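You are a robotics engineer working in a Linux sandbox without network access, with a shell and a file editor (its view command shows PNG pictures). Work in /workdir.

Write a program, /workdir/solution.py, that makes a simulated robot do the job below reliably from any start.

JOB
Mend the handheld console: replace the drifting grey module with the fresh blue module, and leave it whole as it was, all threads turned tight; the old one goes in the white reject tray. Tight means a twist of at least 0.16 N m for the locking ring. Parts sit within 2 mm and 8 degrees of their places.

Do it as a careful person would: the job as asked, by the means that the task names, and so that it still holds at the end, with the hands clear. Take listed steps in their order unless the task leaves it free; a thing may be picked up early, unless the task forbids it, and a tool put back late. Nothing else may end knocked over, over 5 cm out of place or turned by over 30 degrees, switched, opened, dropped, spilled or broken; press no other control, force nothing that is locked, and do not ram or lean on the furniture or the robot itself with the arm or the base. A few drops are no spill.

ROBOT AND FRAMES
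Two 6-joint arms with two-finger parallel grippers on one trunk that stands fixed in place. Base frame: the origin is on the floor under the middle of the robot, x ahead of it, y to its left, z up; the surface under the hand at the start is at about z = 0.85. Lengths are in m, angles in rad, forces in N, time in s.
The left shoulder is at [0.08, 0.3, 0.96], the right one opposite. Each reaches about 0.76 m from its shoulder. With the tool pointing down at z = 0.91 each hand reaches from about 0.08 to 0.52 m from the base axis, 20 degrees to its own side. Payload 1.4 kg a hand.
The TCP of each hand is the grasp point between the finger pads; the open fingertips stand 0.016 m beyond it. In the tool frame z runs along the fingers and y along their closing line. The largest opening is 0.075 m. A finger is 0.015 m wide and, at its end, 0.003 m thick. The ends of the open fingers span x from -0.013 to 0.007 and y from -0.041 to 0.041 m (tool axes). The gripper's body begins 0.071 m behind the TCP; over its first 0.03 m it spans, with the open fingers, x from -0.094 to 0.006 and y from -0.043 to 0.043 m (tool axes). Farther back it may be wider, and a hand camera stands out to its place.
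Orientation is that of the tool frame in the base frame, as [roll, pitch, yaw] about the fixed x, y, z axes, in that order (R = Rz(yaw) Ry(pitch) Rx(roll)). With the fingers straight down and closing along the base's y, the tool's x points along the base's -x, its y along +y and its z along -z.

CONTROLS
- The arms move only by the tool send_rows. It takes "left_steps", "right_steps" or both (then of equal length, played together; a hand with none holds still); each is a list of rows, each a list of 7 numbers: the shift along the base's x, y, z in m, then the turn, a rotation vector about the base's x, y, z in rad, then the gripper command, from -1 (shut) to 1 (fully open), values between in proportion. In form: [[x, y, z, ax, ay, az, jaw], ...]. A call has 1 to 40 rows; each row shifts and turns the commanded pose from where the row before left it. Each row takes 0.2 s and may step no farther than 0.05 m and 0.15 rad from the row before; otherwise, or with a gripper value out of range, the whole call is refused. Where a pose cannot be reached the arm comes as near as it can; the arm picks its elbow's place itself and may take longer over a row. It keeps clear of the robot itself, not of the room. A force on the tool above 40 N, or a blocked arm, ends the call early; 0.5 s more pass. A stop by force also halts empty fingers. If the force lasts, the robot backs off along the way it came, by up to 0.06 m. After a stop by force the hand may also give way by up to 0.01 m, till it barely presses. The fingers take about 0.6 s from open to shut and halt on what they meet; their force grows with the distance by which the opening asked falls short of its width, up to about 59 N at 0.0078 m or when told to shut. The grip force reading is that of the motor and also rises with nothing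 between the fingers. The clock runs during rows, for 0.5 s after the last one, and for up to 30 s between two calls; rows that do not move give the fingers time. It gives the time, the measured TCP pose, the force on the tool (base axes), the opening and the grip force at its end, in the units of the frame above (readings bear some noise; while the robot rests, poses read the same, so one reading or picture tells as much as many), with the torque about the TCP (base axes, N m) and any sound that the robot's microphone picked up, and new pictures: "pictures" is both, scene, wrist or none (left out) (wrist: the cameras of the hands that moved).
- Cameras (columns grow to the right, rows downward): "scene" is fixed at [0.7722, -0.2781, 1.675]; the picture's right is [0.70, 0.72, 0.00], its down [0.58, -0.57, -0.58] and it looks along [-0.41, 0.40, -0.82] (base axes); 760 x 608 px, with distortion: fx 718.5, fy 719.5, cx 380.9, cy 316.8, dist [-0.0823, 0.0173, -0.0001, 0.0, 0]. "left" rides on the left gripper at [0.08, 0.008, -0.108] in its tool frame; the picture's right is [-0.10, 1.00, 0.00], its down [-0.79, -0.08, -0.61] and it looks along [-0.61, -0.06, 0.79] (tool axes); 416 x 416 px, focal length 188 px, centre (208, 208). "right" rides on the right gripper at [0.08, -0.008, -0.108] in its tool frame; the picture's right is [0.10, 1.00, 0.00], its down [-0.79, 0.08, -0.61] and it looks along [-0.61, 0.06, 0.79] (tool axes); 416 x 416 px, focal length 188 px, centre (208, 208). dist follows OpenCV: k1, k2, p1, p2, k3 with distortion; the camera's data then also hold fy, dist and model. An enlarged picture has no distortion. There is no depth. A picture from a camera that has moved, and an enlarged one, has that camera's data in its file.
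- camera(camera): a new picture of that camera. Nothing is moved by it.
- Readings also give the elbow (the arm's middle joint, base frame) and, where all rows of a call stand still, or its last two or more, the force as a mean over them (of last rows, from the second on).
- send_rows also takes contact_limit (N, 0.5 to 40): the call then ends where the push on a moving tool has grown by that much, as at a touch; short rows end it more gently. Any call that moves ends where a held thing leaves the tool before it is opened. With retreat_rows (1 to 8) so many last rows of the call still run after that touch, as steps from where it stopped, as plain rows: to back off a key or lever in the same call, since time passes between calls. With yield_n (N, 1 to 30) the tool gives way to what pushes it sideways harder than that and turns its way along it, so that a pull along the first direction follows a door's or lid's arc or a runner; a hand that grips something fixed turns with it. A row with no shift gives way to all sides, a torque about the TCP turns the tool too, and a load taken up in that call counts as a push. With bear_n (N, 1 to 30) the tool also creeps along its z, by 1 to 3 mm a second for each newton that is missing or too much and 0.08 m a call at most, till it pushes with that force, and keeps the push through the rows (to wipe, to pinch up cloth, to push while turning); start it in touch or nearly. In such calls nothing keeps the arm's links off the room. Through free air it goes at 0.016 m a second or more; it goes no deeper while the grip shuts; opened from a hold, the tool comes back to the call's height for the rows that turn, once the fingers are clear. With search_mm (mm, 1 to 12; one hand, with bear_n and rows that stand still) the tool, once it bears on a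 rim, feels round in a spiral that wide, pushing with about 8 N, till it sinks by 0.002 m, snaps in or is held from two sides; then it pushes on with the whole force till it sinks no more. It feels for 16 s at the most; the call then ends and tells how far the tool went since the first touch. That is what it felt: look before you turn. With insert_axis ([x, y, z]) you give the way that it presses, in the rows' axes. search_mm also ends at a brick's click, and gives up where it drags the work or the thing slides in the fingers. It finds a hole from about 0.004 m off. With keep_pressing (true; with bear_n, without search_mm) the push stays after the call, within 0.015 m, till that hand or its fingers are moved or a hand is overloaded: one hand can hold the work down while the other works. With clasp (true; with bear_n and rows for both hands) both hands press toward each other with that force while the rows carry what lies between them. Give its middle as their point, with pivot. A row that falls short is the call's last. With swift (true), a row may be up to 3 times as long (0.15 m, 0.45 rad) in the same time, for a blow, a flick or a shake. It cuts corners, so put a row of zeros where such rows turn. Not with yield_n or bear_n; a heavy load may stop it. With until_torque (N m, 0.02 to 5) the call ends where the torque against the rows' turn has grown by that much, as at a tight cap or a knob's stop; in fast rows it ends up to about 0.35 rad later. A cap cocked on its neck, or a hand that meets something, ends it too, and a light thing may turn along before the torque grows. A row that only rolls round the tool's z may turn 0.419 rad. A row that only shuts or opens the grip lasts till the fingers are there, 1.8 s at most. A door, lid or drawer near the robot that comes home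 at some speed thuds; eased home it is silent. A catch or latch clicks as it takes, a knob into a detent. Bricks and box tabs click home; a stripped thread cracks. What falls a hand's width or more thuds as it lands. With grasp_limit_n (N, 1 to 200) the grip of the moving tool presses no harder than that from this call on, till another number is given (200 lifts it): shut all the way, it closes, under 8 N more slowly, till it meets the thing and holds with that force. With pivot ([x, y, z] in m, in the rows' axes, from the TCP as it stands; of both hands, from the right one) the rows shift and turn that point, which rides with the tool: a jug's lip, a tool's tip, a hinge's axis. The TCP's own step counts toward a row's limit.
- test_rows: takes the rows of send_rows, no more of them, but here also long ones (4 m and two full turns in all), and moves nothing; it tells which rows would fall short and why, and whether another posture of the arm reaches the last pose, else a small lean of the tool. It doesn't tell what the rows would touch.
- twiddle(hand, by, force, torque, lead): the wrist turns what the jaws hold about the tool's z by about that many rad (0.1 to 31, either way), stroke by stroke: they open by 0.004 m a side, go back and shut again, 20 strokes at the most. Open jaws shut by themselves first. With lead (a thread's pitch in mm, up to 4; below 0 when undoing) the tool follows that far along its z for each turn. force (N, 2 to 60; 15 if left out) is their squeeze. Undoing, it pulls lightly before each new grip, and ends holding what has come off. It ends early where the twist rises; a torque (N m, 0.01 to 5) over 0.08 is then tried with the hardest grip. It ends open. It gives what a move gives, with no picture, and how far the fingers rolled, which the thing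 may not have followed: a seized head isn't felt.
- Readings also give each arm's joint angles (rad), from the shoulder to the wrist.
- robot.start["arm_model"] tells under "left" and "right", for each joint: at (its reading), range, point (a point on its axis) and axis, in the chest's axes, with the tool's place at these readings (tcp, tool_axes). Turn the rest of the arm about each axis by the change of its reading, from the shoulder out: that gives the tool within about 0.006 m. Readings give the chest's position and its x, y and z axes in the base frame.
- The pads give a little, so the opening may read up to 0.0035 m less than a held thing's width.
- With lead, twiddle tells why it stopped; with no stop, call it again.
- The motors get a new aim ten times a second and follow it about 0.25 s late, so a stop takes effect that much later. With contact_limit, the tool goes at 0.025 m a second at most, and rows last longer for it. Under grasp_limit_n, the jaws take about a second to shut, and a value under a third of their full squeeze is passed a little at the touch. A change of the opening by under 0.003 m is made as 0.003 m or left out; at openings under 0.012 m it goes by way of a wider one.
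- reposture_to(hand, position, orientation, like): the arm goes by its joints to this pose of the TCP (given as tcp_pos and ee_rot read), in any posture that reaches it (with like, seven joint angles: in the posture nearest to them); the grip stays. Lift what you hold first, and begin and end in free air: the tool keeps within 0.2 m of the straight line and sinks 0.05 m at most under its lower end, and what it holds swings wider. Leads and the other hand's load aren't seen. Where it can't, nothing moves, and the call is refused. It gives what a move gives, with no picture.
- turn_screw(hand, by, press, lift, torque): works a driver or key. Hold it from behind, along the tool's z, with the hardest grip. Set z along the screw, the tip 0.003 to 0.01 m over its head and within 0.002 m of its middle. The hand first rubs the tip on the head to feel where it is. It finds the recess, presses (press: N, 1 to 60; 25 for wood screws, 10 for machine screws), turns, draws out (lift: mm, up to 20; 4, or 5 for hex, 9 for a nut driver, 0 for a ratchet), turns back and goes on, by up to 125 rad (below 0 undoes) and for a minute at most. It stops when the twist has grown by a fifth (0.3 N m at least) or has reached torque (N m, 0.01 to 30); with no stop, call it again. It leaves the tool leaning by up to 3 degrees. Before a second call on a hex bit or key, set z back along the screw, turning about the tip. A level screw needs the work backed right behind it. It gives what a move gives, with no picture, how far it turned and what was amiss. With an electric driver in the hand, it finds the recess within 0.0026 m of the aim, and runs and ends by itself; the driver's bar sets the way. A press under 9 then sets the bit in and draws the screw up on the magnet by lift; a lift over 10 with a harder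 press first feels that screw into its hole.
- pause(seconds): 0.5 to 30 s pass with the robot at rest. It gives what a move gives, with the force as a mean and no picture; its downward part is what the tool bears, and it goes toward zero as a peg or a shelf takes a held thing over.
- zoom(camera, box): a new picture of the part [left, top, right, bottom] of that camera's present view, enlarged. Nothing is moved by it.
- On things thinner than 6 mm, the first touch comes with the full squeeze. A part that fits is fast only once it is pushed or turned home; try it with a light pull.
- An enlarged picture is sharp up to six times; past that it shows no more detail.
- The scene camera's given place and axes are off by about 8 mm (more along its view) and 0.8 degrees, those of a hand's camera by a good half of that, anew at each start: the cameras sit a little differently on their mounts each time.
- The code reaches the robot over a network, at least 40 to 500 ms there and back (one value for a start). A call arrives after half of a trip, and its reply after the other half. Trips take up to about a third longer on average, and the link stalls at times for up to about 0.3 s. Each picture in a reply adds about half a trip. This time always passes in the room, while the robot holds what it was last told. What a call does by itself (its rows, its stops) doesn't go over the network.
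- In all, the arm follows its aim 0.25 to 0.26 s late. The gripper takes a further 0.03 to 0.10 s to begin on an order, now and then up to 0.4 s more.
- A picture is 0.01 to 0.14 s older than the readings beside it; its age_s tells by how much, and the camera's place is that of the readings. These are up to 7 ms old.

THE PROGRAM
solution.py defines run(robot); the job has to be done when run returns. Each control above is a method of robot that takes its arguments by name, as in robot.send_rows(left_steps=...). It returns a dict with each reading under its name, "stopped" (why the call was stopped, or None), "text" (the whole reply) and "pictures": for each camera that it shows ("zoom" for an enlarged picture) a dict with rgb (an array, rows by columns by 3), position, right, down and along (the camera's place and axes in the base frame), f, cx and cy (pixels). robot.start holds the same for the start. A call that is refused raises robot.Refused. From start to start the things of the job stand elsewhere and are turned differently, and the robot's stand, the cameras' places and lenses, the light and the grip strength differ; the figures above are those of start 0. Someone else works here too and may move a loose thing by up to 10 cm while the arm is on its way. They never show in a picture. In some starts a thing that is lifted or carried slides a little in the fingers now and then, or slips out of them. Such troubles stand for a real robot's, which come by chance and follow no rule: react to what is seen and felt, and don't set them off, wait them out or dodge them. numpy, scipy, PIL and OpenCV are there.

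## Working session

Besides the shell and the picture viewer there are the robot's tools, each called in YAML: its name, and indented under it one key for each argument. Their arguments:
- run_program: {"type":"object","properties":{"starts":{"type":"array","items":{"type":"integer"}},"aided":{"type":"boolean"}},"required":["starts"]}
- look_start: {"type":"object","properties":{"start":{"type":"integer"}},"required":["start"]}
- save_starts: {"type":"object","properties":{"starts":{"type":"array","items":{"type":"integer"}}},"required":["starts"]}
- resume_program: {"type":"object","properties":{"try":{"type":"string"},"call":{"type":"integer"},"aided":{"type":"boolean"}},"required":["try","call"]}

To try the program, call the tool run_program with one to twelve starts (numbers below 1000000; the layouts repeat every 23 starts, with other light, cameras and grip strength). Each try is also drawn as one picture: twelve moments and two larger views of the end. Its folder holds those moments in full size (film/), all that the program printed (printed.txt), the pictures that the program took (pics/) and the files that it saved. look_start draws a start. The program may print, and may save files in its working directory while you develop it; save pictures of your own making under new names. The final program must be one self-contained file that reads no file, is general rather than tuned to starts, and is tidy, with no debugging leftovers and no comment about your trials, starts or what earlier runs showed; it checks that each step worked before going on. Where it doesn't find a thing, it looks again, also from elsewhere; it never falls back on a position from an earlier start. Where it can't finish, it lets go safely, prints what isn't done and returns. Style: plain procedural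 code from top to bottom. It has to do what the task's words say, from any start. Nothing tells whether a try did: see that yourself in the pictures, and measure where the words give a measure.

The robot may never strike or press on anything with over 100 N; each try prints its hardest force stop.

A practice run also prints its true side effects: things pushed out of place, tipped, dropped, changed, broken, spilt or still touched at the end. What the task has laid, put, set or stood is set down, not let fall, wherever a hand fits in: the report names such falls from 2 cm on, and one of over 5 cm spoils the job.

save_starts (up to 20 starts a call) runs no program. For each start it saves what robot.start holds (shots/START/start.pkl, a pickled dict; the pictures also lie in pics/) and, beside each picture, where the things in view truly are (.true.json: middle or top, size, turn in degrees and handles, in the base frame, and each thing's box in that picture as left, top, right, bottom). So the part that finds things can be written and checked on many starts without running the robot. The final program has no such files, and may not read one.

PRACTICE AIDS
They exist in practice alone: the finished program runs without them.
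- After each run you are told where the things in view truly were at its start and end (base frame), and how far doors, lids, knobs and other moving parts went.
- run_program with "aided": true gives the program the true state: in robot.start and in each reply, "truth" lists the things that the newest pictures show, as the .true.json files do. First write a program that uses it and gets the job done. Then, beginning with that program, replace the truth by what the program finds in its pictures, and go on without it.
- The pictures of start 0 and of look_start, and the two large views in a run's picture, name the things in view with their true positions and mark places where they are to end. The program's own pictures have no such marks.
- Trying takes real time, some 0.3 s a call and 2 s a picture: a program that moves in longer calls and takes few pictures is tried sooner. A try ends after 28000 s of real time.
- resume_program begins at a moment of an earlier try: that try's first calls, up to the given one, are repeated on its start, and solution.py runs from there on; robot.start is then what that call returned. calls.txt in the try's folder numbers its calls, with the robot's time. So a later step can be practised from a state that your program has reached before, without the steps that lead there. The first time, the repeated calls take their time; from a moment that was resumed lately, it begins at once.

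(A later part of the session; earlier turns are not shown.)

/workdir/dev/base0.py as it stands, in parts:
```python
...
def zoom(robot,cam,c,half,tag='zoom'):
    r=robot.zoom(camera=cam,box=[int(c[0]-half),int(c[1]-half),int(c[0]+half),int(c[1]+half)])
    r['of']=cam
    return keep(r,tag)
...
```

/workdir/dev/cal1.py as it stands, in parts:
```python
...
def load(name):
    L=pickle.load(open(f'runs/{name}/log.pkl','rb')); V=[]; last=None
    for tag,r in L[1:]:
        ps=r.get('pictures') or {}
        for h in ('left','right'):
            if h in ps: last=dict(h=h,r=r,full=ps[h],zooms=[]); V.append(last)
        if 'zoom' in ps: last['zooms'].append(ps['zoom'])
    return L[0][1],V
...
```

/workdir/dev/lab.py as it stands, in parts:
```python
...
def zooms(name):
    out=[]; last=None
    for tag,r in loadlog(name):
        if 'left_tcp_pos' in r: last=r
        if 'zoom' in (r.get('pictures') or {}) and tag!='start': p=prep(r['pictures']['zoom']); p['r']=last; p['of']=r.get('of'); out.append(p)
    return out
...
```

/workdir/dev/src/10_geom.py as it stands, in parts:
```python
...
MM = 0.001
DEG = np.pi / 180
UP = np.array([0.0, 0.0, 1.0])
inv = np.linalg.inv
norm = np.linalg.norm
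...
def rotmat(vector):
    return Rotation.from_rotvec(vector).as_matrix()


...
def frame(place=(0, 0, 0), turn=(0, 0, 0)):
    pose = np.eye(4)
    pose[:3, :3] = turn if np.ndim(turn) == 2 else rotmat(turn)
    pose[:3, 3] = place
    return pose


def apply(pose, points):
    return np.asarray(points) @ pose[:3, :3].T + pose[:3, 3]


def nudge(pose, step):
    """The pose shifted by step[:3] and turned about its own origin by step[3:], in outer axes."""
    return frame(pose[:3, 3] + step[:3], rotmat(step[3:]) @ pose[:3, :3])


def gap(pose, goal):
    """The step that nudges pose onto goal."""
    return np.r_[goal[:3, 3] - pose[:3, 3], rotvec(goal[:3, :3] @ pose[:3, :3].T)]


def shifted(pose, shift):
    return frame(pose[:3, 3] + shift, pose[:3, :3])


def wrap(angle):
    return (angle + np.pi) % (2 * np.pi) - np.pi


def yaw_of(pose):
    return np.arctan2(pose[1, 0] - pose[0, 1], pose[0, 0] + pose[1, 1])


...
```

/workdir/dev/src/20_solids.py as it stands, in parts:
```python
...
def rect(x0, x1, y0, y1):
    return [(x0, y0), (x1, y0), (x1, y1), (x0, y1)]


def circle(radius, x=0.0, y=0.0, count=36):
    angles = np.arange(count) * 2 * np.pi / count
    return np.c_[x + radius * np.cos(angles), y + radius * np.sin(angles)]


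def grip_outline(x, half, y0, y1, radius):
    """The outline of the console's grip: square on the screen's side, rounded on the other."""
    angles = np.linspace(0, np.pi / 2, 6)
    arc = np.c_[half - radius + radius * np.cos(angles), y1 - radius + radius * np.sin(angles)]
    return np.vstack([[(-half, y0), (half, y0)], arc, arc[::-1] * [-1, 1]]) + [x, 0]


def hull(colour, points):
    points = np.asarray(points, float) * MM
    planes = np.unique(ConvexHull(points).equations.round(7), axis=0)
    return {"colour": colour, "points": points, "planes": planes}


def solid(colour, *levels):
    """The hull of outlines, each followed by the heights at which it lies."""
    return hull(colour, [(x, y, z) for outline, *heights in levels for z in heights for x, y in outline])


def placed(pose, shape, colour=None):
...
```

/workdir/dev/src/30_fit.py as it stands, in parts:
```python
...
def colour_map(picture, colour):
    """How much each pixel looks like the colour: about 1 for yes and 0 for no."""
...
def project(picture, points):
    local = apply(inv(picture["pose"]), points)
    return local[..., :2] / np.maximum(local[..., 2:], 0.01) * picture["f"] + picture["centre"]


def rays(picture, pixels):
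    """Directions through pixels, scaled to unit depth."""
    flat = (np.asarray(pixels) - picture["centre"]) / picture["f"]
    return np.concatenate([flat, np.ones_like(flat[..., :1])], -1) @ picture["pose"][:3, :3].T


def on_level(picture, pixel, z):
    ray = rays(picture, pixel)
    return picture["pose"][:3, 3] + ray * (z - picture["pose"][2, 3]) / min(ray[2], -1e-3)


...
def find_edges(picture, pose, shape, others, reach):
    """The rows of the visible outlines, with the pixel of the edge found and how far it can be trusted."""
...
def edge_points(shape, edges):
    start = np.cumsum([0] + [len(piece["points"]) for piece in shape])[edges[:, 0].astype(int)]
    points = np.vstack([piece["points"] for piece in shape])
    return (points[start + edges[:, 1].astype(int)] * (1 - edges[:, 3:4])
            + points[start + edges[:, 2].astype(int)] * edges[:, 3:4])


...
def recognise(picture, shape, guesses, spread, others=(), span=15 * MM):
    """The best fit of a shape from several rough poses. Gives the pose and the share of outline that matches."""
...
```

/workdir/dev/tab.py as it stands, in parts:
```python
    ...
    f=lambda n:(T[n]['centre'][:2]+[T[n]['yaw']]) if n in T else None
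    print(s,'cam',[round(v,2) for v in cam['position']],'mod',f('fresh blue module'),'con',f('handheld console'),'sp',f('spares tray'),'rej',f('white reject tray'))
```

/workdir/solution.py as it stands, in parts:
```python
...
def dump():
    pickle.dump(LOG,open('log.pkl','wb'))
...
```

```bash
cd /workdir; python3 - <<'E'
import re
p='dev/src/10_geom.py'; s=open(p).read()
s=s.replace("    return Rotation.from_rotvec(vector).as_matrix()","    return cv2.Rodrigues(np.array(vector, float))[0]")
open(p,'w').write(s)
E
cat > dev/src/25_parts.py <<'E'
# Each part has its origin at the middle of its underside, on the axis of the stick. Its axes are those of the
# console: x away from the player, y toward the grip with the drifting stick, z up.

def module_shape(plastic):
    plate = [(-10.5, -13), (4.5, -13), (10.5, -7), (10.5, 11), (-10.5, 11)]
    return [solid(plastic, (plate, 0, 3.2)),
            solid("grey", (rect(-6.6, 6.6, -6.6, 6.6), 3.2, 14.1)),
            solid(plastic, (rect(-4.55, 4.55, 6.6, 9.3), 3.9, 11.3), (rect(-2.25, 2.25, 6.6, 9.3), 13.6)),
            solid(plastic, (rect(6.6, 9.3, -4.55, 4.55), 3.9, 11.3), (rect(6.6, 9.3, -2.25, 2.25), 13.6)),
            solid("metal", (rect(-4.05, 4.05, -11.6, -6.6), 3.2, 5.2)),
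            solid("metal", (rect(-3.3, 3.3, -11.4, -6.6), 5.2, 8.5)),
            solid("grey", (circle(1.75, count=16), 14.1, 21.3), (circle(1.05, count=16), 22)),
            solid("dark", (circle(4.66, count=24), 14.1, 14.15))]


HUES = ("orange", "gold", "green", "blue", "white")
CAP, COVER, RING, OLD, NEW = "thumb cap", "grip cover", "locking ring", "grey module", "blue module"
SHAPES = {
    CAP: [solid("dark", (circle(9.85), 13.8, 17.2), (circle(9), 17.6)), solid("dark", (circle(4.43), 0, 13.8))],
    COVER: [solid("orange", (grip_outline(-12, 50, -26.66, 27, 17.6), 0, 19.3),
                  (grip_outline(-12, 49, -25.66, 26, 16.6), 20.3)),
            solid("dark", (rect(-49.6, -26.4, -3.6, 3.6), 20.3, 21.9)),
            solid("dark", (rect(-41.6, -34.4, -11.6, 11.6), 20.3, 21.9)),
            solid("white", (rect(13.8, 32.1, -21.1, 13.1), 20.3, 20.35)),
            solid("mask", (circle(8.5, count=12), 20.3, 20.35))],
    RING: [solid("gold", (circle(22.5), 0, 13.5), (circle(21.7), 15.8)), solid("dark", (circle(6.5), 15.8, 15.85))],
    OLD: module_shape("pale"),
    NEW: module_shape("blue"),
}
SEATS = {name: frame([0, 0, 14.3 * MM if name == CAP else 0]) for name in SHAPES}
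BOSS_HEIGHT = 4.8 * MM
POCKET = [(-10.65, -13.15), (4.65, -13.15), (10.65, -7.15), (10.65, 11.15), (-10.65, 11.15)]
SCREEN = [solid("metal", (rect(-62, 38, -155, -27), -14, 3))]
SOCKET = SCREEN + [solid("green", (grip_outline(-12.1, 44.4, -21.55, 21.55, 11.4), -0.05, 0)),
                   solid("metal", (circle(19), 0, 4.8)),
                   solid("green", (POCKET, 4.8, 4.85)),
                   solid("metal", (rect(32.1, 36, -19, 7), 0, 3.6)),
                   solid("metal", (rect(-60, -56, -19, 7), 0, 3.6)),
                   solid("metal", (rect(-42, -26, 21.4, 25), 0, 3.6))]
LEFT_GRIP = (SCREEN + SHAPES[COVER][:-1] + placed(SEATS[CAP], SHAPES[CAP])
             + [solid("dark", (circle(7.4), 20.3, 20.35))])
RIGHT_GRIP = SCREEN + placed(frame([-12 * MM, -182 * MM, 0]), [
    solid("orange", (grip_outline(0, 50, -26.8, 27, 17.6) * [1, -1], -1.2, 18.5),
          (grip_outline(0, 48.2, -25, 25.2, 15.8) * [1, -1], 20.3)),
    solid("dark", (circle(9.85, 12), 27.6, 30.9)),
    solid("dark", (circle(6.8, 12, 0, 24), 20.3), (circle(4.4, 12, 0, 24), 27.6)),
    *(solid("dark", (circle(4.5, x + row, y, 16), 20.3, 21.9))
      for x, y in ((-34, 13), (-31, 0), (-26, -13)) for row in (0, 14))])
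FINGER = [hull("mask", [(x, y, z) for x0, x1, thickness, z in levels for x in (x0, x1) for y in (-0.5, thickness)])
          for levels in ([(-9, 5, 4, 17), (-26, 6, 8, -6)], [(-26, 6, 8, -6), (-34, 9, 21, -40)])]

E
cat > dev/src/40_arm.py <<'E'
# ---------------------------------------------------------------- the arms

JOINTS = [0, 1, 3, 4, 5, 6]
STIFFNESS = np.array([80.0, 80.0, 80.0, 10.0, 10.0, 10.0])        # N m per rad
FRICTION = np.array([0.005, 0.016, 0.011, 0.007, 0.008, 0.008])   # rad by which a joint trails its aim
SHAKE = FRICTION * [1, 1, -1, 1, 1, 1]
PAD = np.array([-2.0, 0.0, 10.0]) * MM                            # where the fingers hold things, in tool axes
WIDEST = 0.075


class Trouble(Exception):
    """A step did not work."""


def new_arm(robot, name):
    model = robot.start["arm_model"][name]
    axes = np.array(model["axis"])[JOINTS]
    arm = {"robot": robot, "name": name, "axes": axes / norm(axes, axis=1, keepdims=True),
           "points": np.array(model["point"])[JOINTS], "at": np.array(model["at"])[JOINTS],
           "range": np.array(model["range"])[JOINTS].T, "tool": frame(model["tcp"], squared(model["tool_axes"])),
           "chest": frame(robot.start["chest position"], squared(robot.start["chest axes"])),
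           "offsets": np.zeros(6), "shift": np.eye(4), "opening": WIDEST, "holds": None}
    take_reading(arm, robot.start)
    camera = robot.start["pictures"][name]
    arm["aim"] = arm["joints"]
    arm["lens"] = {"f": camera["f"], "centre": np.array([camera["cx"], camera["cy"]]), "size": camera["rgb"].shape[0]}
    arm["mount"] = inv(tool(arm)) @ camera_pose(camera)
    return arm


def squared(axes):
    """The rotation nearest to these three axes."""
    left, _, right = np.linalg.svd(np.transpose(axes))
    return left @ right


def camera_pose(camera):
    return frame(camera["position"], squared([camera["right"], camera["down"], camera["along"]]))


def forward(arm, joints):
    """The tool's pose as it reads at these joint angles, and its Jacobian."""
    pose, axes, points = arm["chest"], [], []
    for axis, point, angle in zip(arm["axes"], arm["points"], joints - arm["at"]):
        axes.append(pose[:3, :3] @ axis)
        points.append(apply(pose, point))
        turn = rotmat(axis * angle)
        pose = pose @ frame(point - turn @ point, turn)
    pose = pose @ arm["tool"]
    return pose, np.vstack([np.cross(axes, pose[:3, 3] - points).T, np.transpose(axes)])


def backward(arm, goal, joints):
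    """The joint angles near these at which the tool's pose reads as goal, or None."""
    for _ in range(30):
        pose, jacobian = forward(arm, joints)
        miss = gap(pose, goal)
        if np.abs(miss).max() < 1e-5:
            return joints
        step = np.linalg.solve(jacobian.T @ jacobian + 1e-6 * np.eye(6), jacobian.T @ miss)
        joints = joints + step / max(1, np.abs(step).max() / 0.4)
    return None


def tool(arm, joints=None):
    """The tool's true pose, as far as the calibration knows it."""
    return arm["shift"] @ forward(arm, (arm["joints"] if joints is None else joints) + arm["offsets"])[0]


def joints_for(arm, pose, margin=0.05):
    """The joint readings at which the tool truly has this pose, or None where it is out of reach."""
    out = pose[:3, 3] - apply(arm["chest"], arm["points"][0])
    bearing, sign = np.arctan2(out[1], out[0]), arm["axes"][0, 2]
    seed = np.array([sign * bearing, 0.7, 1.0, 1.3, np.pi / 2, sign * wrap(bearing - heading(pose))])
    joints = backward(arm, inv(arm["shift"]) @ pose, seed)
    if joints is None:
        return None
    joints = joints - arm["offsets"]
    room = np.minimum(joints - arm["range"][0], arm["range"][1] - joints)
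    return joints if room.min() > margin and room[2] > 0.3 else None


def hand_turn(yaw, lean, toward=None):
    """Fingers down, closing across the way yaw, and tipped by lean toward that way or another."""
    toward = yaw if toward is None else toward
    return rotmat(lean * np.array([np.sin(toward), -np.cos(toward), 0])) @ rotmat(UP * yaw) @ np.diag([-1, 1, -1])


def heading(pose):
    return np.arctan2(-pose[0, 1], pose[1, 1])


def hand_at(point, turn):
    """The tool's pose with the finger pads at this point."""
    return frame(point - turn @ PAD, turn)


def pads(arm):
    return apply(tool(arm), PAD)


def take_reading(arm, reply):
    side = arm["name"]
    pose = frame(reply[side + "_tcp_pos"], Rotation.from_euler("xyz", reply[side + "_ee_rot"]).as_matrix())
    arm["joints"] = backward(arm, pose, np.array(reply[side + "_joint angles"])[JOINTS])
    arm["width"] = reply[side + "_gripper_width"]
    arm["twist"] = reply[side + "_ft_torque"][2]
    arm["news"] = reply["text"]


def play(arm, path, opening=None, **options):
    """Lead the arm's aim through a list of joint angles, one row each. Tells whether it was stopped."""
    arm["opening"] = arm["opening"] if opening is None else min(opening, WIDEST)
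    jaw = 2 * arm["opening"] / WIDEST - 1
    poses = [forward(arm, joints)[0] for joints in [arm["aim"], *path]]
    rows = []
    for step in map(gap, poses, poses[1:]):
        count = int(max(norm(step[:3]) / 0.045, norm(step[3:]) / 0.14)) + 1
        rows += [[*map(float, step / count), float(jaw)]] * count
    for start in range(0, len(rows), 40):
        reply = arm["robot"].send_rows(**{arm["name"] + "_steps": rows[start:start + 40]}, **options)
        take_reading(arm, reply)
        if reply["stopped"] or "out of reach" in reply["text"]:
            arm["aim"] = arm["joints"]
            return True
    arm["aim"] = path[-1]
    return False


def line(arm, first, last, pace):
    """Joint angles from first to last, with the wrist turning evenly and the tool going straight."""
    start = forward(arm, first)[0]
    step = gap(start, forward(arm, last)[0])
    count = int(max(norm(step[:3]) / pace, norm(step[3:]) / min(8 * pace, 0.13))) + 1
    path = []
    for share in np.arange(1, count + 1) / count:
        joints = first + share * (last - first)
        for _ in range(3):
            pose, jacobian = forward(arm, joints)
            joints[:3] += np.linalg.solve(jacobian[:3, :3], start[:3, 3] + share * step[:3] - pose[:3, 3])
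        path.append(joints)
    return path


def route(arm, poses, pace):
    """The aims that lead the tool straight from pose to pose, each joint being led by as much as it trails."""
    path, last = [], arm["joints"]
    for pose in poses:
        goal = joints_for(arm, pose, margin=0.03)
        if goal is None:
            raise Trouble(f"the {arm['name']} hand cannot reach {np.round(pose[:3, 3], 3)}")
        for joints in line(arm, last, goal, pace):
            path.append(within_range(arm, joints + FRICTION * np.tanh((joints - last) / (0.1 * pace))))
            last = joints
    return path, last


def within_range(arm, joints):
    return np.clip(joints, arm["range"][0] + 0.03, arm["range"][1] - 0.03)


def tremble(arm, joints, size=2.2, count=14):
    """Aims that swing about these joint angles and die away, so that friction leaves the joints there."""
    swings = np.r_[np.linspace(size, 0.5, count) * (-1) ** np.arange(count), 0]
    return [within_range(arm, joints + swing * SHAKE) for swing in swings]


def move(arm, *poses, pace=0.025, exact=False, opening=None):
    """Go through free air."""
    path, goal = route(arm, poses, pace)
    if play(arm, path + (tremble(arm, goal) if exact else [goal]), opening):
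        raise Trouble(f"the {arm['name']} arm was stopped on its way")
    if exact:
        arm["aim"] = arm["aim"] + 0.5 * (arm["joints"] - arm["aim"])


def loaded(arm, joints, force, twist=0.0):
    """The aim at which the finger pads, staying at these joint angles, press with this force and twist."""
    pose, jacobian = forward(arm, joints)
    torque = np.cross(pose[:3, :3] @ PAD, force) + UP * twist
    return within_range(arm, joints + jacobian.T @ np.r_[force, torque] / STIFFNESS)


def ramp(first, last, count):
    return list(np.linspace(first, last, count + 1)[1:])


def set_fingers(arm, opening, **options):
    play(arm, [arm["aim"]] * 2, opening, **options)

E
cat > dev/src/50_look.py <<'E'
# ---------------------------------------------------------------- looking

def as_picture(shot, pose):
    rgb, centre = shot["rgb"], np.array([shot["cx"], shot["cy"]])
    if "dist" in shot:
        lens = [np.array([[shot["f"], 0, shot["cx"]], [0, fy, shot["cy"]], [0, 0, 1]]) for fy in (shot["fy"], shot["f"])]
        rgb = cv2.undistort(rgb, lens[0], np.array(shot["dist"], float), None, lens[1])
    smooth = cv2.GaussianBlur(rgb.astype(np.float32), (0, 0), 0.7)
    return {"smooth": smooth, "pose": pose, "f": shot["f"], "centre": centre}


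def overview(robot):
    shot = robot.camera(camera="scene")["pictures"]["scene"]
    return as_picture(shot, camera_pose(shot))


def wide_view(arm):
    return as_picture(arm["robot"].camera(camera=arm["name"])["pictures"][arm["name"]], tool(arm) @ arm["mount"])


def close_up(arm, point, size):
    """An enlarged picture from the hand's camera that spans size about this point."""
    view = dict(arm["lens"], pose=tool(arm) @ arm["mount"])
    depth = max(apply(inv(view["pose"]), point)[2], 0.05)
    half = int(np.clip(size * view["f"] / depth / 2, view["size"] / 12 + 1, view["size"] / 2))
    x, y = map(int, np.clip(project(view, point), half, view["size"] - half))
    reply = arm["robot"].zoom(camera=arm["name"], box=[x - half, y - half, x + half, y + half])
    return as_picture(reply["pictures"]["zoom"], view["pose"])


def fingers(arm):
    """The solids with which the hand hides things from its camera."""
    one = placed(frame([0, arm["width"] / 2, 0]), FINGER)
    return placed(tool(arm), one + placed(np.diag([1.0, -1, 1, 1]), one))


def patches(picture, colour, z, threshold=0.5):
    """The middle and the area of each patch of this colour, taken to lie at height z."""
    mask = cv2.morphologyEx((colour_map(picture, colour) > threshold).astype(np.uint8), cv2.MORPH_CLOSE, np.ones((3, 3)))
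    found = []
    for contour in cv2.findContours(mask, cv2.RETR_EXTERNAL, cv2.CHAIN_APPROX_SIMPLE)[0]:
        pixels = cv2.convexHull(contour)[:, 0] + 0.5
        if len(pixels) > 2 and rays(picture, pixels)[:, 2].max() < -0.1:
            outline = np.float32([on_level(picture, pixel, z)[:2] / MM for pixel in pixels])
            middle, sides, _ = cv2.minAreaRect(outline)
            found.append((np.r_[np.array(middle) * MM, z], np.sort(sides) * MM))
    return found


# ---------------------------------------------------------------- calibrating a hand on the console

TABLE = 0.85
BOARD = TABLE + 0.014
CALIBRATION_VIEWS = ((0, 20, 0), (-50, 28, -50), (0, 38, 0), (45, 30, 45), (0, 28, -50), (0, 28, 50))


def solve_calibration(arm, mount, views, guess):
    """Find the joints' offsets, the camera's mount and the console's pose that explain the views best."""
    doubt = np.r_[0.003, 0.015, 0.015, 0.03, 0.02, 0.06, [0.004] * 3, [0.006] * 3, 0.1, 0.1, 0.5]
    noise = np.array([0.0005, 0.0005, 0.0005, 0.005, 0.005, 0.003])

    def console(unknowns):
        return nudge(guess, np.r_[unknowns[12:14], 0, 0, 0, unknowns[14]])

    def misses(unknowns):
        seen = [forward(arm, joints + unknowns[:6])[0] @ nudge(mount, unknowns[6:12]) @ pose for joints, pose in views]
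        middle = frame(arm["landmark"])
        return np.r_[np.concatenate([gap(console(unknowns) @ middle, pose @ middle) / noise for pose in seen]),
                     unknowns / doubt]

    best = least_squares(misses, np.zeros(15), x_scale=doubt).x
    arm["offsets"], arm["mount"] = best[:6], nudge(mount, best[6:12])
    return console(best)


def calibrate(arm, shape, landmark, console):
    """Look at one grip of the console from several sides. Gives the console's pose as this arm then has it."""
    mount, views = arm["mount"], []
    arm["landmark"] = np.array(landmark) * MM
    for yaw, lean, toward in np.array(CALIBRATION_VIEWS) * DEG:
        spot = apply(console, arm["landmark"])
        turn = arm["range"][0, 0] * 0 + hand_turn(yaw, lean, toward)
        pose = hand_at(spot + UP * 0.06, turn)
        if joints_for(arm, pose) is None:
            continue
        move(arm, pose, opening=WIDEST)
        picture = close_up(arm, spot, 0.14 if views else 0.19)
        if views:
            guesses, span = [console], 0.015
        else:
            guesses = [nudge(console, [0, 0, z, 0, 0, turn]) for z in (-0.008, 0, 0.008) for turn in np.arange(-4, 5) * 0.04]
            span = 0.04
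        seen, quality = recognise(picture, shape, guesses, [0.01] * 3 + [0.05] * 3, fingers(arm), span)
        seen, quality, _ = fit([picture], shape, seen, [0.01] * 3 + [0.05] * 3, fingers(arm), reach=2 * MM)
        if quality > 0.7:
            views.append((arm["joints"], inv(picture["pose"]) @ seen))
            console = solve_calibration(arm, mount, views, console)
    if len(views) < 3:
        raise Trouble("the console was not seen well enough")
    return console


def grips_in(picture):
    """The console's pose from its two orange grips, or None."""
    grips = [middle for middle, sides in patches(picture, "orange", BOARD + 0.015)
             if 0.04 < sides[0] < 0.09 and 0.08 < sides[1] < 0.14]
    pairs = [(abs(norm(a - b) - 0.182), a, b) for a in grips for b in grips if a[1] > b[1]]
    if not pairs or min(pairs, key=lambda pair: pair[0])[0] > 0.03:
        return None
    _, left, right = min(pairs, key=lambda pair: pair[0])
    turn = UP * np.arctan2(right[0] - left[0], left[1] - right[1])
    return frame([*(left + right)[:2] / 2, BOARD], turn) @ frame([0.012, 0.091, 0])

E
cat > dev/lab.py.new <<'E'
E
rm dev/lab.py.new
cat > /tmp/t.py <<'E'
import glob,pickle,json
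for f in sorted(glob.glob('/workdir/dev/src/*.py')): exec(open(f).read())
np.set_printoptions(precision=4,suppress=True,linewidth=190)
for s in range(20):
    st=pickle.load(open(f'/workdir/shots/{s}/start.pkl','rb')); shot=st['pictures']['scene']
    pic=as_picture(shot,camera_pose(shot)); T=grips_in(pic)
    d=json.load(open(glob.glob(f'/workdir/shots/{s}/pics/*scene.true.json')[0])); d=d if isinstance(d,list) else d['things']
    c=np.array([t for t in d if t['name']=='handheld console'][0]['centre'])
    print(s,None if T is None else ((T[:2,3]-c[:2]-[.012,.091])*1e3).round(),None if T is None else round(yaw_of(T)/DEG,1),[( (m[:2]-c[:2]).round(2).tolist(),(z*1e3).round().tolist()) for m,z in patches(pic,'orange',.879) if z[1]>.05 and norm(m-c)<.2] if T is None else '')
E
python3 /tmp/t.py
```

```text
0 [4. 4.] 5.8 
1 [  9. -20.] 1.1 
2 [ 14. -19.] -0.2 
3 [ -6. -27.] 1.6 
4 [ 14. -12.] -0.5 
5 [-10.  -1.] 0.1 
6 [ 3. -4.] 0.8 
7 [ 9. 23.] -0.3 
8 [ 17. -28.] 0.3 
9 [ 4. 19.] 0.6 
10 None None [([0.02, 0.11], [90.0, 115.0]), ([0.02, -0.08], [92.0, 118.0])]
11 [ 10. -13.] 0.0 
12 None None [([0.05, -0.08], [21.0, 55.0]), ([0.0, 0.1], [53.0, 110.0])]
13 [  9. -13.] 1.1 
14 [  2. -14.] 5.4 
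15 [4. 2.] -0.1 
16 [11. -6.] 0.2 
17 [10. 30.] -1.8 
18 [ 3. -7.] -0.5 
19 [ 9. -7.] 1.2 
```

```bash
cd /workdir; python3 - <<'E'
p='dev/src/50_look.py'; s=open(p).read()
s=s.replace("if 0.04 < sides[0] < 0.09 and 0.08 < sides[1] < 0.14]","if 0.035 < sides[0] < 0.1 and 0.08 < sides[1] < 0.14]")
s=s.replace("""        turn = arm["range"][0, 0] * 0 + hand_turn(yaw, lean, toward)
        pose = hand_at(spot + UP * 0.06, turn)
""","""        pose = hand_at(spot + UP * 0.06, hand_turn(yaw, lean, toward))
""")
open(p,'w').write(s)
E
cat > dev/overlay.py <<'E'
# ======== development overlay ========
import pickle, os, time, sys
np.set_printoptions(precision=4, suppress=True, linewidth=200)
DEV = {"calls": 0, "n": 0, "truth": {}, "t0": time.time(), "clock": 0}
LOGF = open("log.txt", "w")
def log(*a):
    print("[%d %.0f]" % (DEV["calls"], DEV["clock"]), *a, file=LOGF, flush=True)
def pstr(T):
    return "(%.1f %.1f %.1f | %.1f %.1f %.1f)" % (*(T[:3, 3] * 1e3), *(Rotation.from_matrix(T[:3, :3]).as_euler("xyz", degrees=True)))
def gstr(g): return "(%.1f %.1f %.1f | %.1f %.1f %.1f)" % (*(g[:3] * 1e3), *(g[3:] / DEG))
def truth_str(*keys):
    return "; ".join("%s %s y%s t%s%s" % (n, [round(v*1e3) for v in t["centre"]], t["yaw"], t["tilt"], "" if c == DEV["calls"] else "(old)") for n, (c, t) in DEV["truth"].items() if any(k in n for k in keys))
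class Spy:
    def __init__(self, robot): self.robot, self.start, self.Refused = robot, robot.start, robot.Refused
    def __getattr__(self, name):
        def call(**kw):
            DEV["calls"] += 1
            r = getattr(self.robot, name)(**kw)
            DEV["last"] = r; DEV["clock"] = r.get("clock", DEV["clock"])
            for t in r.get("truth", []) if r.get("pictures") else []:
                if "centre" in t and "tilt" in t: DEV["truth"][t["name"]] = (DEV["calls"], t)
            if name == "send_rows":
                extra = " | ".join(l for l in r["text"].split("\n") if not l.startswith(("clock", "left_", "right_", "chest", "left joints", "right joints")))
                if extra or r["stopped"]: log("   >>", r["stopped"], extra[:300])
            return r
        return call
def draw(pic, T, shape, others=()):
    im = np.ascontiguousarray(np.clip(pic["smooth"][:, :, ::-1], 0, 255).astype(np.uint8))
    e = find_edges(pic, T, shape, others, 2.0)
    if len(e):
        for a, row in zip(project(pic, apply(T, edge_points(shape, e))), e):
            ok = row[8] > 0.3 and abs((row[4:6] - a) @ row[6:8]) < 1.5
            cv2.circle(im, tuple(np.round(a * 16 - 8).astype(int).tolist()), 12, (0, 255, 0) if ok else (255, 0, 255), -1, cv2.LINE_AA, 4)
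    return im
def shape_name(shape):
    for k, v in list(SHAPES.items()) + [(k, v) for k, v in globals().items() if isinstance(v, list) and k.isupper()]:
        if v is shape: return k.replace(" ", "")
    return "shape%d" % len(shape)
def note_fit(kind, pic, shape, T, q, others, guess):
    DEV["n"] += 1; os.makedirs("fits", exist_ok=True); nm = shape_name(shape)
    im = draw(pic, T, shape, others); cv2.putText(im, "%d c%d %s %.2f" % (DEV["n"], DEV["calls"], nm, q), (4, 16), 0, 0.55, (0, 255, 255), 1, cv2.LINE_AA)
    cv2.imwrite("fits/%03d.jpg" % DEV["n"], im, [1, 88])
    pickle.dump(dict(pic={k: (pic[k].astype(np.float16) if k == "smooth" else pic[k]) for k in ("smooth", "pose", "f", "centre")}, shape=nm, T=T, q=q, others=others, guess=guess), open("fits/%03d.pkl" % DEV["n"], "wb")) if DEV.get("keep") else 0
    log("  %s#%d %s q=%.2f %s d%s" % (kind, DEV["n"], nm, q, pstr(T), gstr(gap(guess, T))))
_fit, _recognise = fit, recognise
def fit(pictures, shape, guess, spread, others=(), *a, **k):
    out = _fit(pictures, shape, guess, spread, others, *a, **k)
    if not DEV.get("inner"): note_fit("fit", pictures[-1], shape, out[0], out[1], others, guess)
    return out
def recognise(picture, shape, guesses, spread, others=(), *a, **k):
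    DEV["inner"] = True
    out = _recognise(picture, shape, guesses, spread, others, *a, **k)
    DEV["inner"] = False
    note_fit("rec", picture, shape, out[0], out[1], others, guesses[0])
    return out
_move = move
def move(arm, *poses, **k):
    _move(arm, *poses, **k)
    log("move", arm["name"][0], "exact" if k.get("exact") else "", (apply(poses[-1], PAD) * 1e3).round(), "err", gstr(gap(poses[-1], tool(arm))), "w", arm["width"])
def checkpoint(name, arms, **more):
    pickle.dump(dict(arms=[{k: v for k, v in a.items() if k != "robot"} for a in arms], calls=DEV["calls"], world={k: globals()[k] for k in STATE}, **more), open("cp_%s.pkl" % name, "wb"))
    log("CHECKPOINT", name, DEV["calls"])
def restore(robot, run, name):
    d = pickle.load(open("/workdir/runs/%s/cp_%s.pkl" % (run, name), "rb"))
    for a in d["arms"]: a["robot"] = robot
    for k, v in d["world"].items(): globals()[k].clear(); globals()[k].update(v)
    DEV["calls"] = d["calls"]
    return d["arms"]
def save_pic(name, pic):
    pickle.dump({k: pic[k] for k in ("smooth", "pose", "f", "centre")}, open(name + ".pkl", "wb"))
E
cat > dev/build.sh <<'E'
#!/bin/bash
# usage: build.sh [experiment.py]   (none: final program)
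cd /workdir
if [ -z "$1" ]; then cat dev/src/*.py > solution.py; else cat dev/src/*.py dev/overlay.py "$@" > solution.py; fi
python3 -m py_compile solution.py && wc -l solution.py
E
chmod +x dev/build.sh
cat > dev/x1.py <<'E'
places = {}
STATE = ["places"]
def run(robot):
    robot = Spy(robot); DEV["keep"] = True
    left, right = new_arm(robot, "left"), new_arm(robot, "right")
    for arm in (left, right):
        move(arm, shifted(tool(arm), UP * 0.05), hand_at(np.array([0.36, pads(arm)[1], 0.98]), hand_turn(0, 20 * DEG)))
    scene = overview(robot); save_pic("scene", scene)
    console = grips_in(scene); log("scene", pstr(console))
    console = calibrate(left, LEFT_GRIP, (-12, 0, 20), console)
    log("left", pstr(console), left["offsets"], truth_str("console"))
    for i, (x, y, z, yaw, lean) in enumerate(((0.36, 0.28, 0.98, 0, 15), (0.30, 0.08, 0.97, -20, 10), (0.3, 0.3, 1.0, 0, 10))):
        pose = hand_at(np.array([x, y, z]), hand_turn(yaw * DEG, lean * DEG))
        if joints_for(left, pose) is None: log("unreachable", i); continue
        move(left, pose); save_pic("wide%d" % i, wide_view(left))
    move(left, hand_at(np.array([0.36, 0.3, 0.98]), hand_turn(0, 20 * DEG)))
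    seen = calibrate(right, RIGHT_GRIP, (-12, -182, 20), console)
    log("right", pstr(seen), right["offsets"])
    right["shift"] = console @ inv(seen)
    save_pic("wideR", wide_view(right))
    places["console"] = console
    checkpoint("cal", (left, right))
    print("done", time.time() - DEV["t0"])
E
dev/build.sh dev/x1.py
```

```text
766 solution.py
```

run_program:
  starts: [0,4]
  aided: true

```text
start 0: the program ran to its end; ended at 49 s after 33 calls; force stops 0; side effects: none; picture: runs/019_start0/film.png
truly, at the start (base frame, m): fresh blue module middle [0.521, 0.292, 0.861], turned 77.0 degrees; console grip cover middle [0.42, 0.111, 0.874], turned -90.0 degrees; console thumb cap middle [0.432, 0.111, 0.887], turned -90.0 degrees; white reject tray top [0.41, -0.185, 0.854], turned -90.0 degrees; spares tray middle [0.41, 0.225, 0.853], turned -90.0 degrees; white reject tray middle [0.41, -0.185, 0.853], turned -90.0 degrees; rubber stamp middle [0.615, 0.335, 0.889], turned -90.0 degrees; board brush middle [0.595, -0.2, 0.867], turned -10.0 degrees; repair ticket middle [0.587, 0.45, 0.85], turned -90.0 degrees; sponge middle [0.6, 0.17, 0.866]; handheld console middle [0.42, 0.02, 0.873], turned -90.0 degrees; ink pad middle [0.7, 0.445, 0.858], turned -90.0 degrees; flux-stained main board middle [0.613, -0.05, 0.854], turned -90.0 degrees; scrap tray middle [0.72, 0.25, 0.867], turned -90.0 degrees; worn joystick module middle [0.723, 0.272, 0.863], turned -90.0 degrees; new joystick module middle [0.696, 0.16, 0.863], turned -90.0 degrees
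truly, at the end (base frame, m): fresh blue module middle [0.521, 0.292, 0.861], turned 77.0 degrees; console grip cover middle [0.42, 0.111, 0.874], turned -90.0 degrees; console thumb cap middle [0.432, 0.111, 0.887], turned -90.0 degrees; white reject tray top [0.41, -0.185, 0.854], turned -90.0 degrees; handheld console middle [0.42, 0.02, 0.873], turned -90.0 degrees; white reject tray middle [0.41, -0.185, 0.853], turned -90.0 degrees; spares tray middle [0.41, 0.225, 0.853], turned -90.0 degrees; flux-stained main board middle [0.613, -0.05, 0.854], turned -90.0 degrees; board brush middle [0.595, -0.2, 0.867], turned -10.0 degrees; board tray middle [0.655, -0.05, 0.856], turned -90.0 degrees; rubber stamp middle [0.615, 0.335, 0.889], turned -90.0 degrees; unsoldered main board middle [0.701, -0.05, 0.854], turned -90.0 degrees; sponge middle [0.6, 0.17, 0.866]; repair ticket middle [0.587, 0.45, 0.85], turned -90.0 degrees; new joystick module middle [0.696, 0.084, 0.863], turned -90.0 degrees; new joystick module middle [0.696, 0.122, 0.863], turned -90.0 degrees
done 63.12111830711365

start 4: the program crashed; ended at 40 s after 28 calls; force stops 0; side effects: none; picture: runs/019_start4/film.png
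truly, at the start (base frame, m): fresh blue module middle [0.559, 0.213, 0.861], turned 93.0 degrees; console grip cover middle [0.47, 0.211, 0.874], turned -90.0 degrees; console thumb cap middle [0.482, 0.211, 0.887], turned -90.0 degrees; white reject tray top [0.46, -0.085, 0.854], turned -90.0 degrees; spares tray middle [0.46, 0.325, 0.853], turned -90.0 degrees; handheld console middle [0.47, 0.12, 0.873], turned -90.0 degrees; white reject tray middle [0.46, -0.085, 0.853], turned -90.0 degrees; sponge middle [0.65, 0.27, 0.866]; rubber stamp middle [0.665, 0.435, 0.889], turned -90.0 degrees; board brush middle [0.645, -0.1, 0.867], turned -10.0 degrees; repair ticket middle [0.637, 0.55, 0.85], turned -90.0 degrees; new joystick module middle [0.746, 0.26, 0.863], turned -90.0 degrees; new joystick module middle [0.746, 0.222, 0.863], turned -90.0 degrees; flux-stained main board middle [0.663, 0.05, 0.854], turned -90.0 degrees; new joystick module middle [0.746, 0.184, 0.863], turned -90.0 degrees; scrap tray middle [0.77, 0.35, 0.867], turned -90.0 degrees
truly, at the end (base frame, m): fresh blue module middle [0.559, 0.213, 0.861], turned 93.0 degrees; console grip cover middle [0.47, 0.211, 0.874], turned -90.0 degrees; console thumb cap middle [0.482, 0.211, 0.887], turned -90.0 degrees; white reject tray top [0.46, -0.085, 0.854], turned -90.0 degrees; handheld console middle [0.47, 0.12, 0.873], turned -90.0 degrees; white reject tray middle [0.46, -0.085, 0.853], turned -90.0 degrees; spares tray middle [0.46, 0.325, 0.853], turned -90.0 degrees; flux-stained main board middle [0.663, 0.05, 0.854], turned -90.0 degrees; board brush middle [0.645, -0.1, 0.867], turned -10.0 degrees; board tray middle [0.705, 0.05, 0.856], turned -90.0 degrees;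 unsoldered main board middle [0.751, 0.05, 0.854], turned -90.0 degrees; sponge middle [0.65, 0.27, 0.866]; rubber stamp middle [0.665, 0.435, 0.889], turned -90.0 degrees; new joystick module middle [0.746, 0.184, 0.863], turned -90.0 degrees; new joystick module middle [0.746, 0.222, 0.863], turned -90.0 degrees; used thumb cap middle [0.828, 0.04, 0.859], turned -90.0 degrees
truly, parts that move: tweezers leg turns from 0 (shut) to 4 (open) degrees: -0 at the start, -0 to -0 on the way, -0 at the end
Traceback (most recent call last):
  File "solution.py", line 760, in run
    seen = calibrate(right, RIGHT_GRIP, (-12, -182, 20), console)
  File "solution.py", line 659, in calibrate
    raise Trouble("the console was not seen well enough")
<run_path>.Trouble: the console was not seen well enough
```

```bash
cd /workdir; cat runs/019_start0/log.txt; tail -n 12 runs/019_start4/log.txt; tail -3 runs/019_start0/calls.txt; cat > dev/ortho.py <<'E'
import glob,pickle,sys
for f in sorted(glob.glob('/workdir/dev/src/*.py')): exec(open(f).read())
def ortho(pic,z=0.85):
    xs,ys=np.meshgrid(np.arange(0.75,0.15,-0.0015),np.arange(0.65,-0.35,-0.0015),indexing='ij')
    u=project(pic,np.stack([xs,ys,xs*0+z],-1)).astype(np.float32)-0.5
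    return cv2.remap(pic['smooth'],u[...,0],u[...,1],cv2.INTER_LINEAR)[:,:,::-1].clip(0,255).astype(np.uint8)
if __name__=='__main__':
    ims=[ortho(pickle.load(open(f,'rb'))) for f in sys.argv[1:]]
    while len(ims)%2: ims.append(ims[0]*0)
    cv2.imwrite('/tmp/p.png',np.vstack([np.hstack(ims[i:i+2]) for i in range(0,len(ims),2)]))
E
python3 dev/ortho.py runs/019_start0/{scene,wide0,wide1,wide2,wideR}.pkl runs/019_start4/scene.pkl
```

```text
[1 2] move l  [360. 302. 980.] err (0.3 0.4 2.1 | 0.0 -0.3 0.1) w 0.075
[2 4] move r  [ 360. -301.  980.] err (-0.5 -0.6 1.8 | 0.1 -0.1 0.1) w 0.075
[3 4] scene (436.3 113.5 864.0 | 0.0 0.0 5.8)
[4 7] move l  [424. 112. 944.] err (-1.4 0.8 -0.5 | -0.0 -0.1 -0.2) w 0.075
[5 7]   rec#1 LEFT_GRIP q=0.99 (440.3 102.9 864.9 | -2.2 -1.4 4.9) d(4.0 -10.6 8.9 | -2.2 -1.4 8.3)
[5 7]   fit#2 LEFT_GRIP q=0.99 (440.3 102.9 864.9 | -2.4 -1.4 4.9) d(0.0 -0.0 0.0 | -0.1 -0.0 -0.0)
[6 10] move l  [419. 112. 944.] err (-0.0 -0.2 -0.4 | -0.0 0.1 0.3) w 0.075
[7 10]   rec#3 LEFT_GRIP q=0.93 (426.7 109.8 864.1 | -0.7 0.7 2.8) d(-4.3 -2.9 0.1 | -0.8 0.7 0.1)
[7 10]   fit#4 LEFT_GRIP q=0.93 (426.7 109.8 864.1 | -0.8 0.7 2.8) d(0.0 -0.0 -0.0 | -0.0 0.0 -0.0)
[8 13] move l  [417. 113. 944.] err (0.3 0.4 -0.6 | 0.0 0.2 -0.1) w 0.075
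[9 13]   rec#5 LEFT_GRIP q=0.93 (429.6 112.3 865.2 | 0.0 -0.1 1.2) d(0.8 -1.4 1.2 | 0.0 -0.1 0.1)
[9 13]   fit#6 LEFT_GRIP q=0.94 (429.5 112.3 865.2 | 0.0 -0.1 1.2) d(-0.0 -0.0 0.0 | -0.0 0.0 -0.0)
[10 16] move l  [414. 114. 944.] err (0.0 0.0 0.7 | 0.0 0.3 0.1) w 0.075
[11 16]   rec#7 LEFT_GRIP q=0.98 (426.8 115.8 864.8 | 0.1 -0.1 0.6) d(0.3 1.4 0.8 | 0.1 -0.1 -0.2)
[11 16]   fit#8 LEFT_GRIP q=0.98 (426.8 115.8 864.8 | 0.1 -0.1 0.6) d(-0.0 -0.0 0.0 | -0.0 0.0 0.0)
[12 19] move l  [415. 114. 944.] err (-0.2 0.0 0.5 | 0.1 -0.0 0.1) w 0.075
[13 19]   rec#9 LEFT_GRIP q=0.98 (426.1 114.0 863.3 | 0.2 0.4 0.4) d(-0.5 0.2 -0.7 | 0.2 0.4 -0.2)
[13 19]   fit#10 LEFT_GRIP q=0.98 (426.1 114.0 863.3 | 0.2 0.4 0.4) d(-0.0 0.0 -0.0 | 0.0 0.0 -0.0)
[14 22] move l  [415. 113. 944.] err (-0.8 -0.7 1.2 | -0.1 -0.2 -0.0) w 0.075
[15 22]   rec#11 LEFT_GRIP q=0.99 (426.0 112.9 864.2 | 0.0 0.2 -0.0) d(-0.7 -0.1 0.2 | 0.0 0.2 -0.1)
[15 22]   fit#12 LEFT_GRIP q=0.99 (426.0 112.9 864.2 | 0.0 0.2 -0.0) d(-0.0 -0.0 0.0 | 0.0 0.0 0.0)
[15 22] left (426.6 113.0 864.0 | 0.0 0.0 0.2) [ 0.     -0.0041  0.0141  0.016  -0.0008 -0.0852] console grip cover [420, 111, 874] y-90.0 t0; console thumb cap [432, 111, 887] y-90.0 t0; handheld console [420, 20, 873] y-90.0 t0
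[16 25] move l  [360. 280. 980.] err (-0.6 -0.3 0.5 | 0.3 -0.1 -0.0) w 0.075
[18 28] move l  [300.  80. 970.] err (-1.3 -1.3 0.6 | -0.1 -0.1 0.0) w 0.075
[20 31] move l  [ 300.  300. 1000.] err (-0.5 -0.6 1.2 | 0.1 -0.5 -0.0) w 0.075
[22 33] move l  [360. 300. 980.] err (-0.1 -0.6 0.8 | -0.1 0.3 0.0) w 0.075
[23 36] move r  [415. -69. 944.] err (-0.3 -1.9 2.0 | 0.2 0.1 0.1) w 0.075
[24 36]   rec#13 RIGHT_GRIP q=1.00 (412.4 118.2 867.5 | 0.3 0.2 3.5) d(-14.2 5.2 11.5 | 0.3 0.2 12.5)
[24 36]   fit#14 RIGHT_GRIP q=1.00 (412.4 118.2 867.5 | 0.3 0.3 3.5) d(-0.1 0.0 -0.0 | -0.0 0.0 0.0)
[25 40] move r  [414. -65. 944.] err (-0.3 -0.3 -0.1 | -0.1 0.2 0.2) w 0.075
[26 40]   rec#15 RIGHT_GRIP q=0.94 (415.7 121.7 863.2 | 0.3 1.6 3.4) d(2.1 4.1 -0.8 | 0.2 1.6 -0.3)
[26 40]   fit#16 RIGHT_GRIP q=0.94 (415.8 121.7 863.2 | 0.3 1.6 3.4) d(0.0 0.0 -0.0 | -0.0 0.0 -0.0)
[27 42] move r  [420. -69. 944.] err (0.5 -0.9 -0.3 | -0.1 0.2 0.0) w 0.075
[28 42]   rec#17 RIGHT_GRIP q=0.89 (430.0 113.0 865.0 | 0.2 0.3 0.6) d(0.2 -0.3 1.0 | 0.2 0.3 -0.0)
[28 42]   fit#18 RIGHT_GRIP q=0.89 (430.0 113.0 865.0 | 0.2 0.3 0.6) d(-0.0 0.0 0.0 | 0.0 0.0 0.0)
[29 46] move r  [420. -69. 944.] err (-0.2 0.1 -1.8 | -0.3 0.3 -0.2) w 0.075
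[30 46]   rec#19 RIGHT_GRIP q=0.93 (430.5 111.7 866.7 | 0.7 -0.0 0.6) d(1.0 -1.6 2.7 | 0.7 -0.0 -0.1)
[30 46]   fit#20 RIGHT_GRIP q=0.94 (430.5 111.7 866.8 | 0.7 -0.0 0.6) d(0.0 0.0 0.1 | 0.0 -0.0 -0.0)
[31 48] move r  [420. -71. 944.] err (-0.3 -0.2 -0.6 | -0.1 -0.0 0.2) w 0.075
[32 48]   rec#21 RIGHT_GRIP q=1.00 (431.5 110.6 864.1 | 0.1 -0.3 0.5) d(1.2 -0.6 0.1 | 0.1 -0.3 -0.2)
[32 48]   fit#22 RIGHT_GRIP q=1.00 (431.5 110.6 864.1 | 0.1 -0.3 0.5) d(0.0 0.0 0.0 | 0.0 -0.0 -0.0)
[32 48] right (431.1 110.9 864.0 | 0.0 0.0 0.3) [ 0.     -0.0023  0.0084 -0.      0.0242  0.05  ]
[33 48] CHECKPOINT cal 33
[18 25] move l  [300.  80. 970.] err (0.1 0.7 -0.9 | -0.1 0.4 -0.0) w 0.0749
[20 28] move l  [ 300.  300. 1000.] err (-0.4 -0.2 -0.6 | 0.0 -0.1 -0.0) w 0.0749
[22 29] move l  [360. 300. 980.] err (1.6 -0.8 -1.1 | 0.0 0.6 -0.1) w 0.0749
[23 33] move r  [459.  27. 944.] err (0.3 -2.0 1.4 | 0.1 0.1 0.3) w 0.0749
[24 33]   rec#13 RIGHT_GRIP q=0.29 (490.6 239.0 857.1 | 0.3 0.2 -0.2) d(18.5 30.3 1.1 | 0.3 0.2 9.5)
[24 33]   fit#14 RIGHT_GRIP q=0.32 (493.9 238.9 857.8 | 0.7 -0.1 -0.9) d(3.3 -0.0 0.7 | 0.5 -0.3 -0.7)
[25 36] move r  [459.  27. 944.] err (0.8 0.7 3.6 | 0.0 -0.5 0.1) w 0.0749
[26 36]   rec#15 RIGHT_GRIP q=0.14 (512.1 418.5 872.4 | 0.3 -0.0 -0.7) d(40.0 209.9 16.4 | 0.3 -0.1 9.0)
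[26 36]   fit#16 RIGHT_GRIP q=0.16 (512.6 418.6 872.9 | 0.5 0.1 -0.8) d(0.5 0.1 0.5 | 0.2 0.2 -0.1)
[27 40] move r  [459.  27. 944.] err (-0.5 -1.4 -0.1 | -0.2 0.1 0.2) w 0.0749
[28 40]   rec#17 RIGHT_GRIP q=0.19 (465.7 241.6 872.4 | 0.7 -0.6 1.9) d(-6.5 32.9 16.4 | 0.7 -0.7 11.6)
[28 40]   fit#18 RIGHT_GRIP q=0.19 (467.0 242.2 873.0 | 1.1 -0.9 1.7) d(1.4 0.6 0.5 | 0.4 -0.3 -0.2)
31 48.5 s send_rows
32 48.6 s zoom
33 49.3 s camera
```

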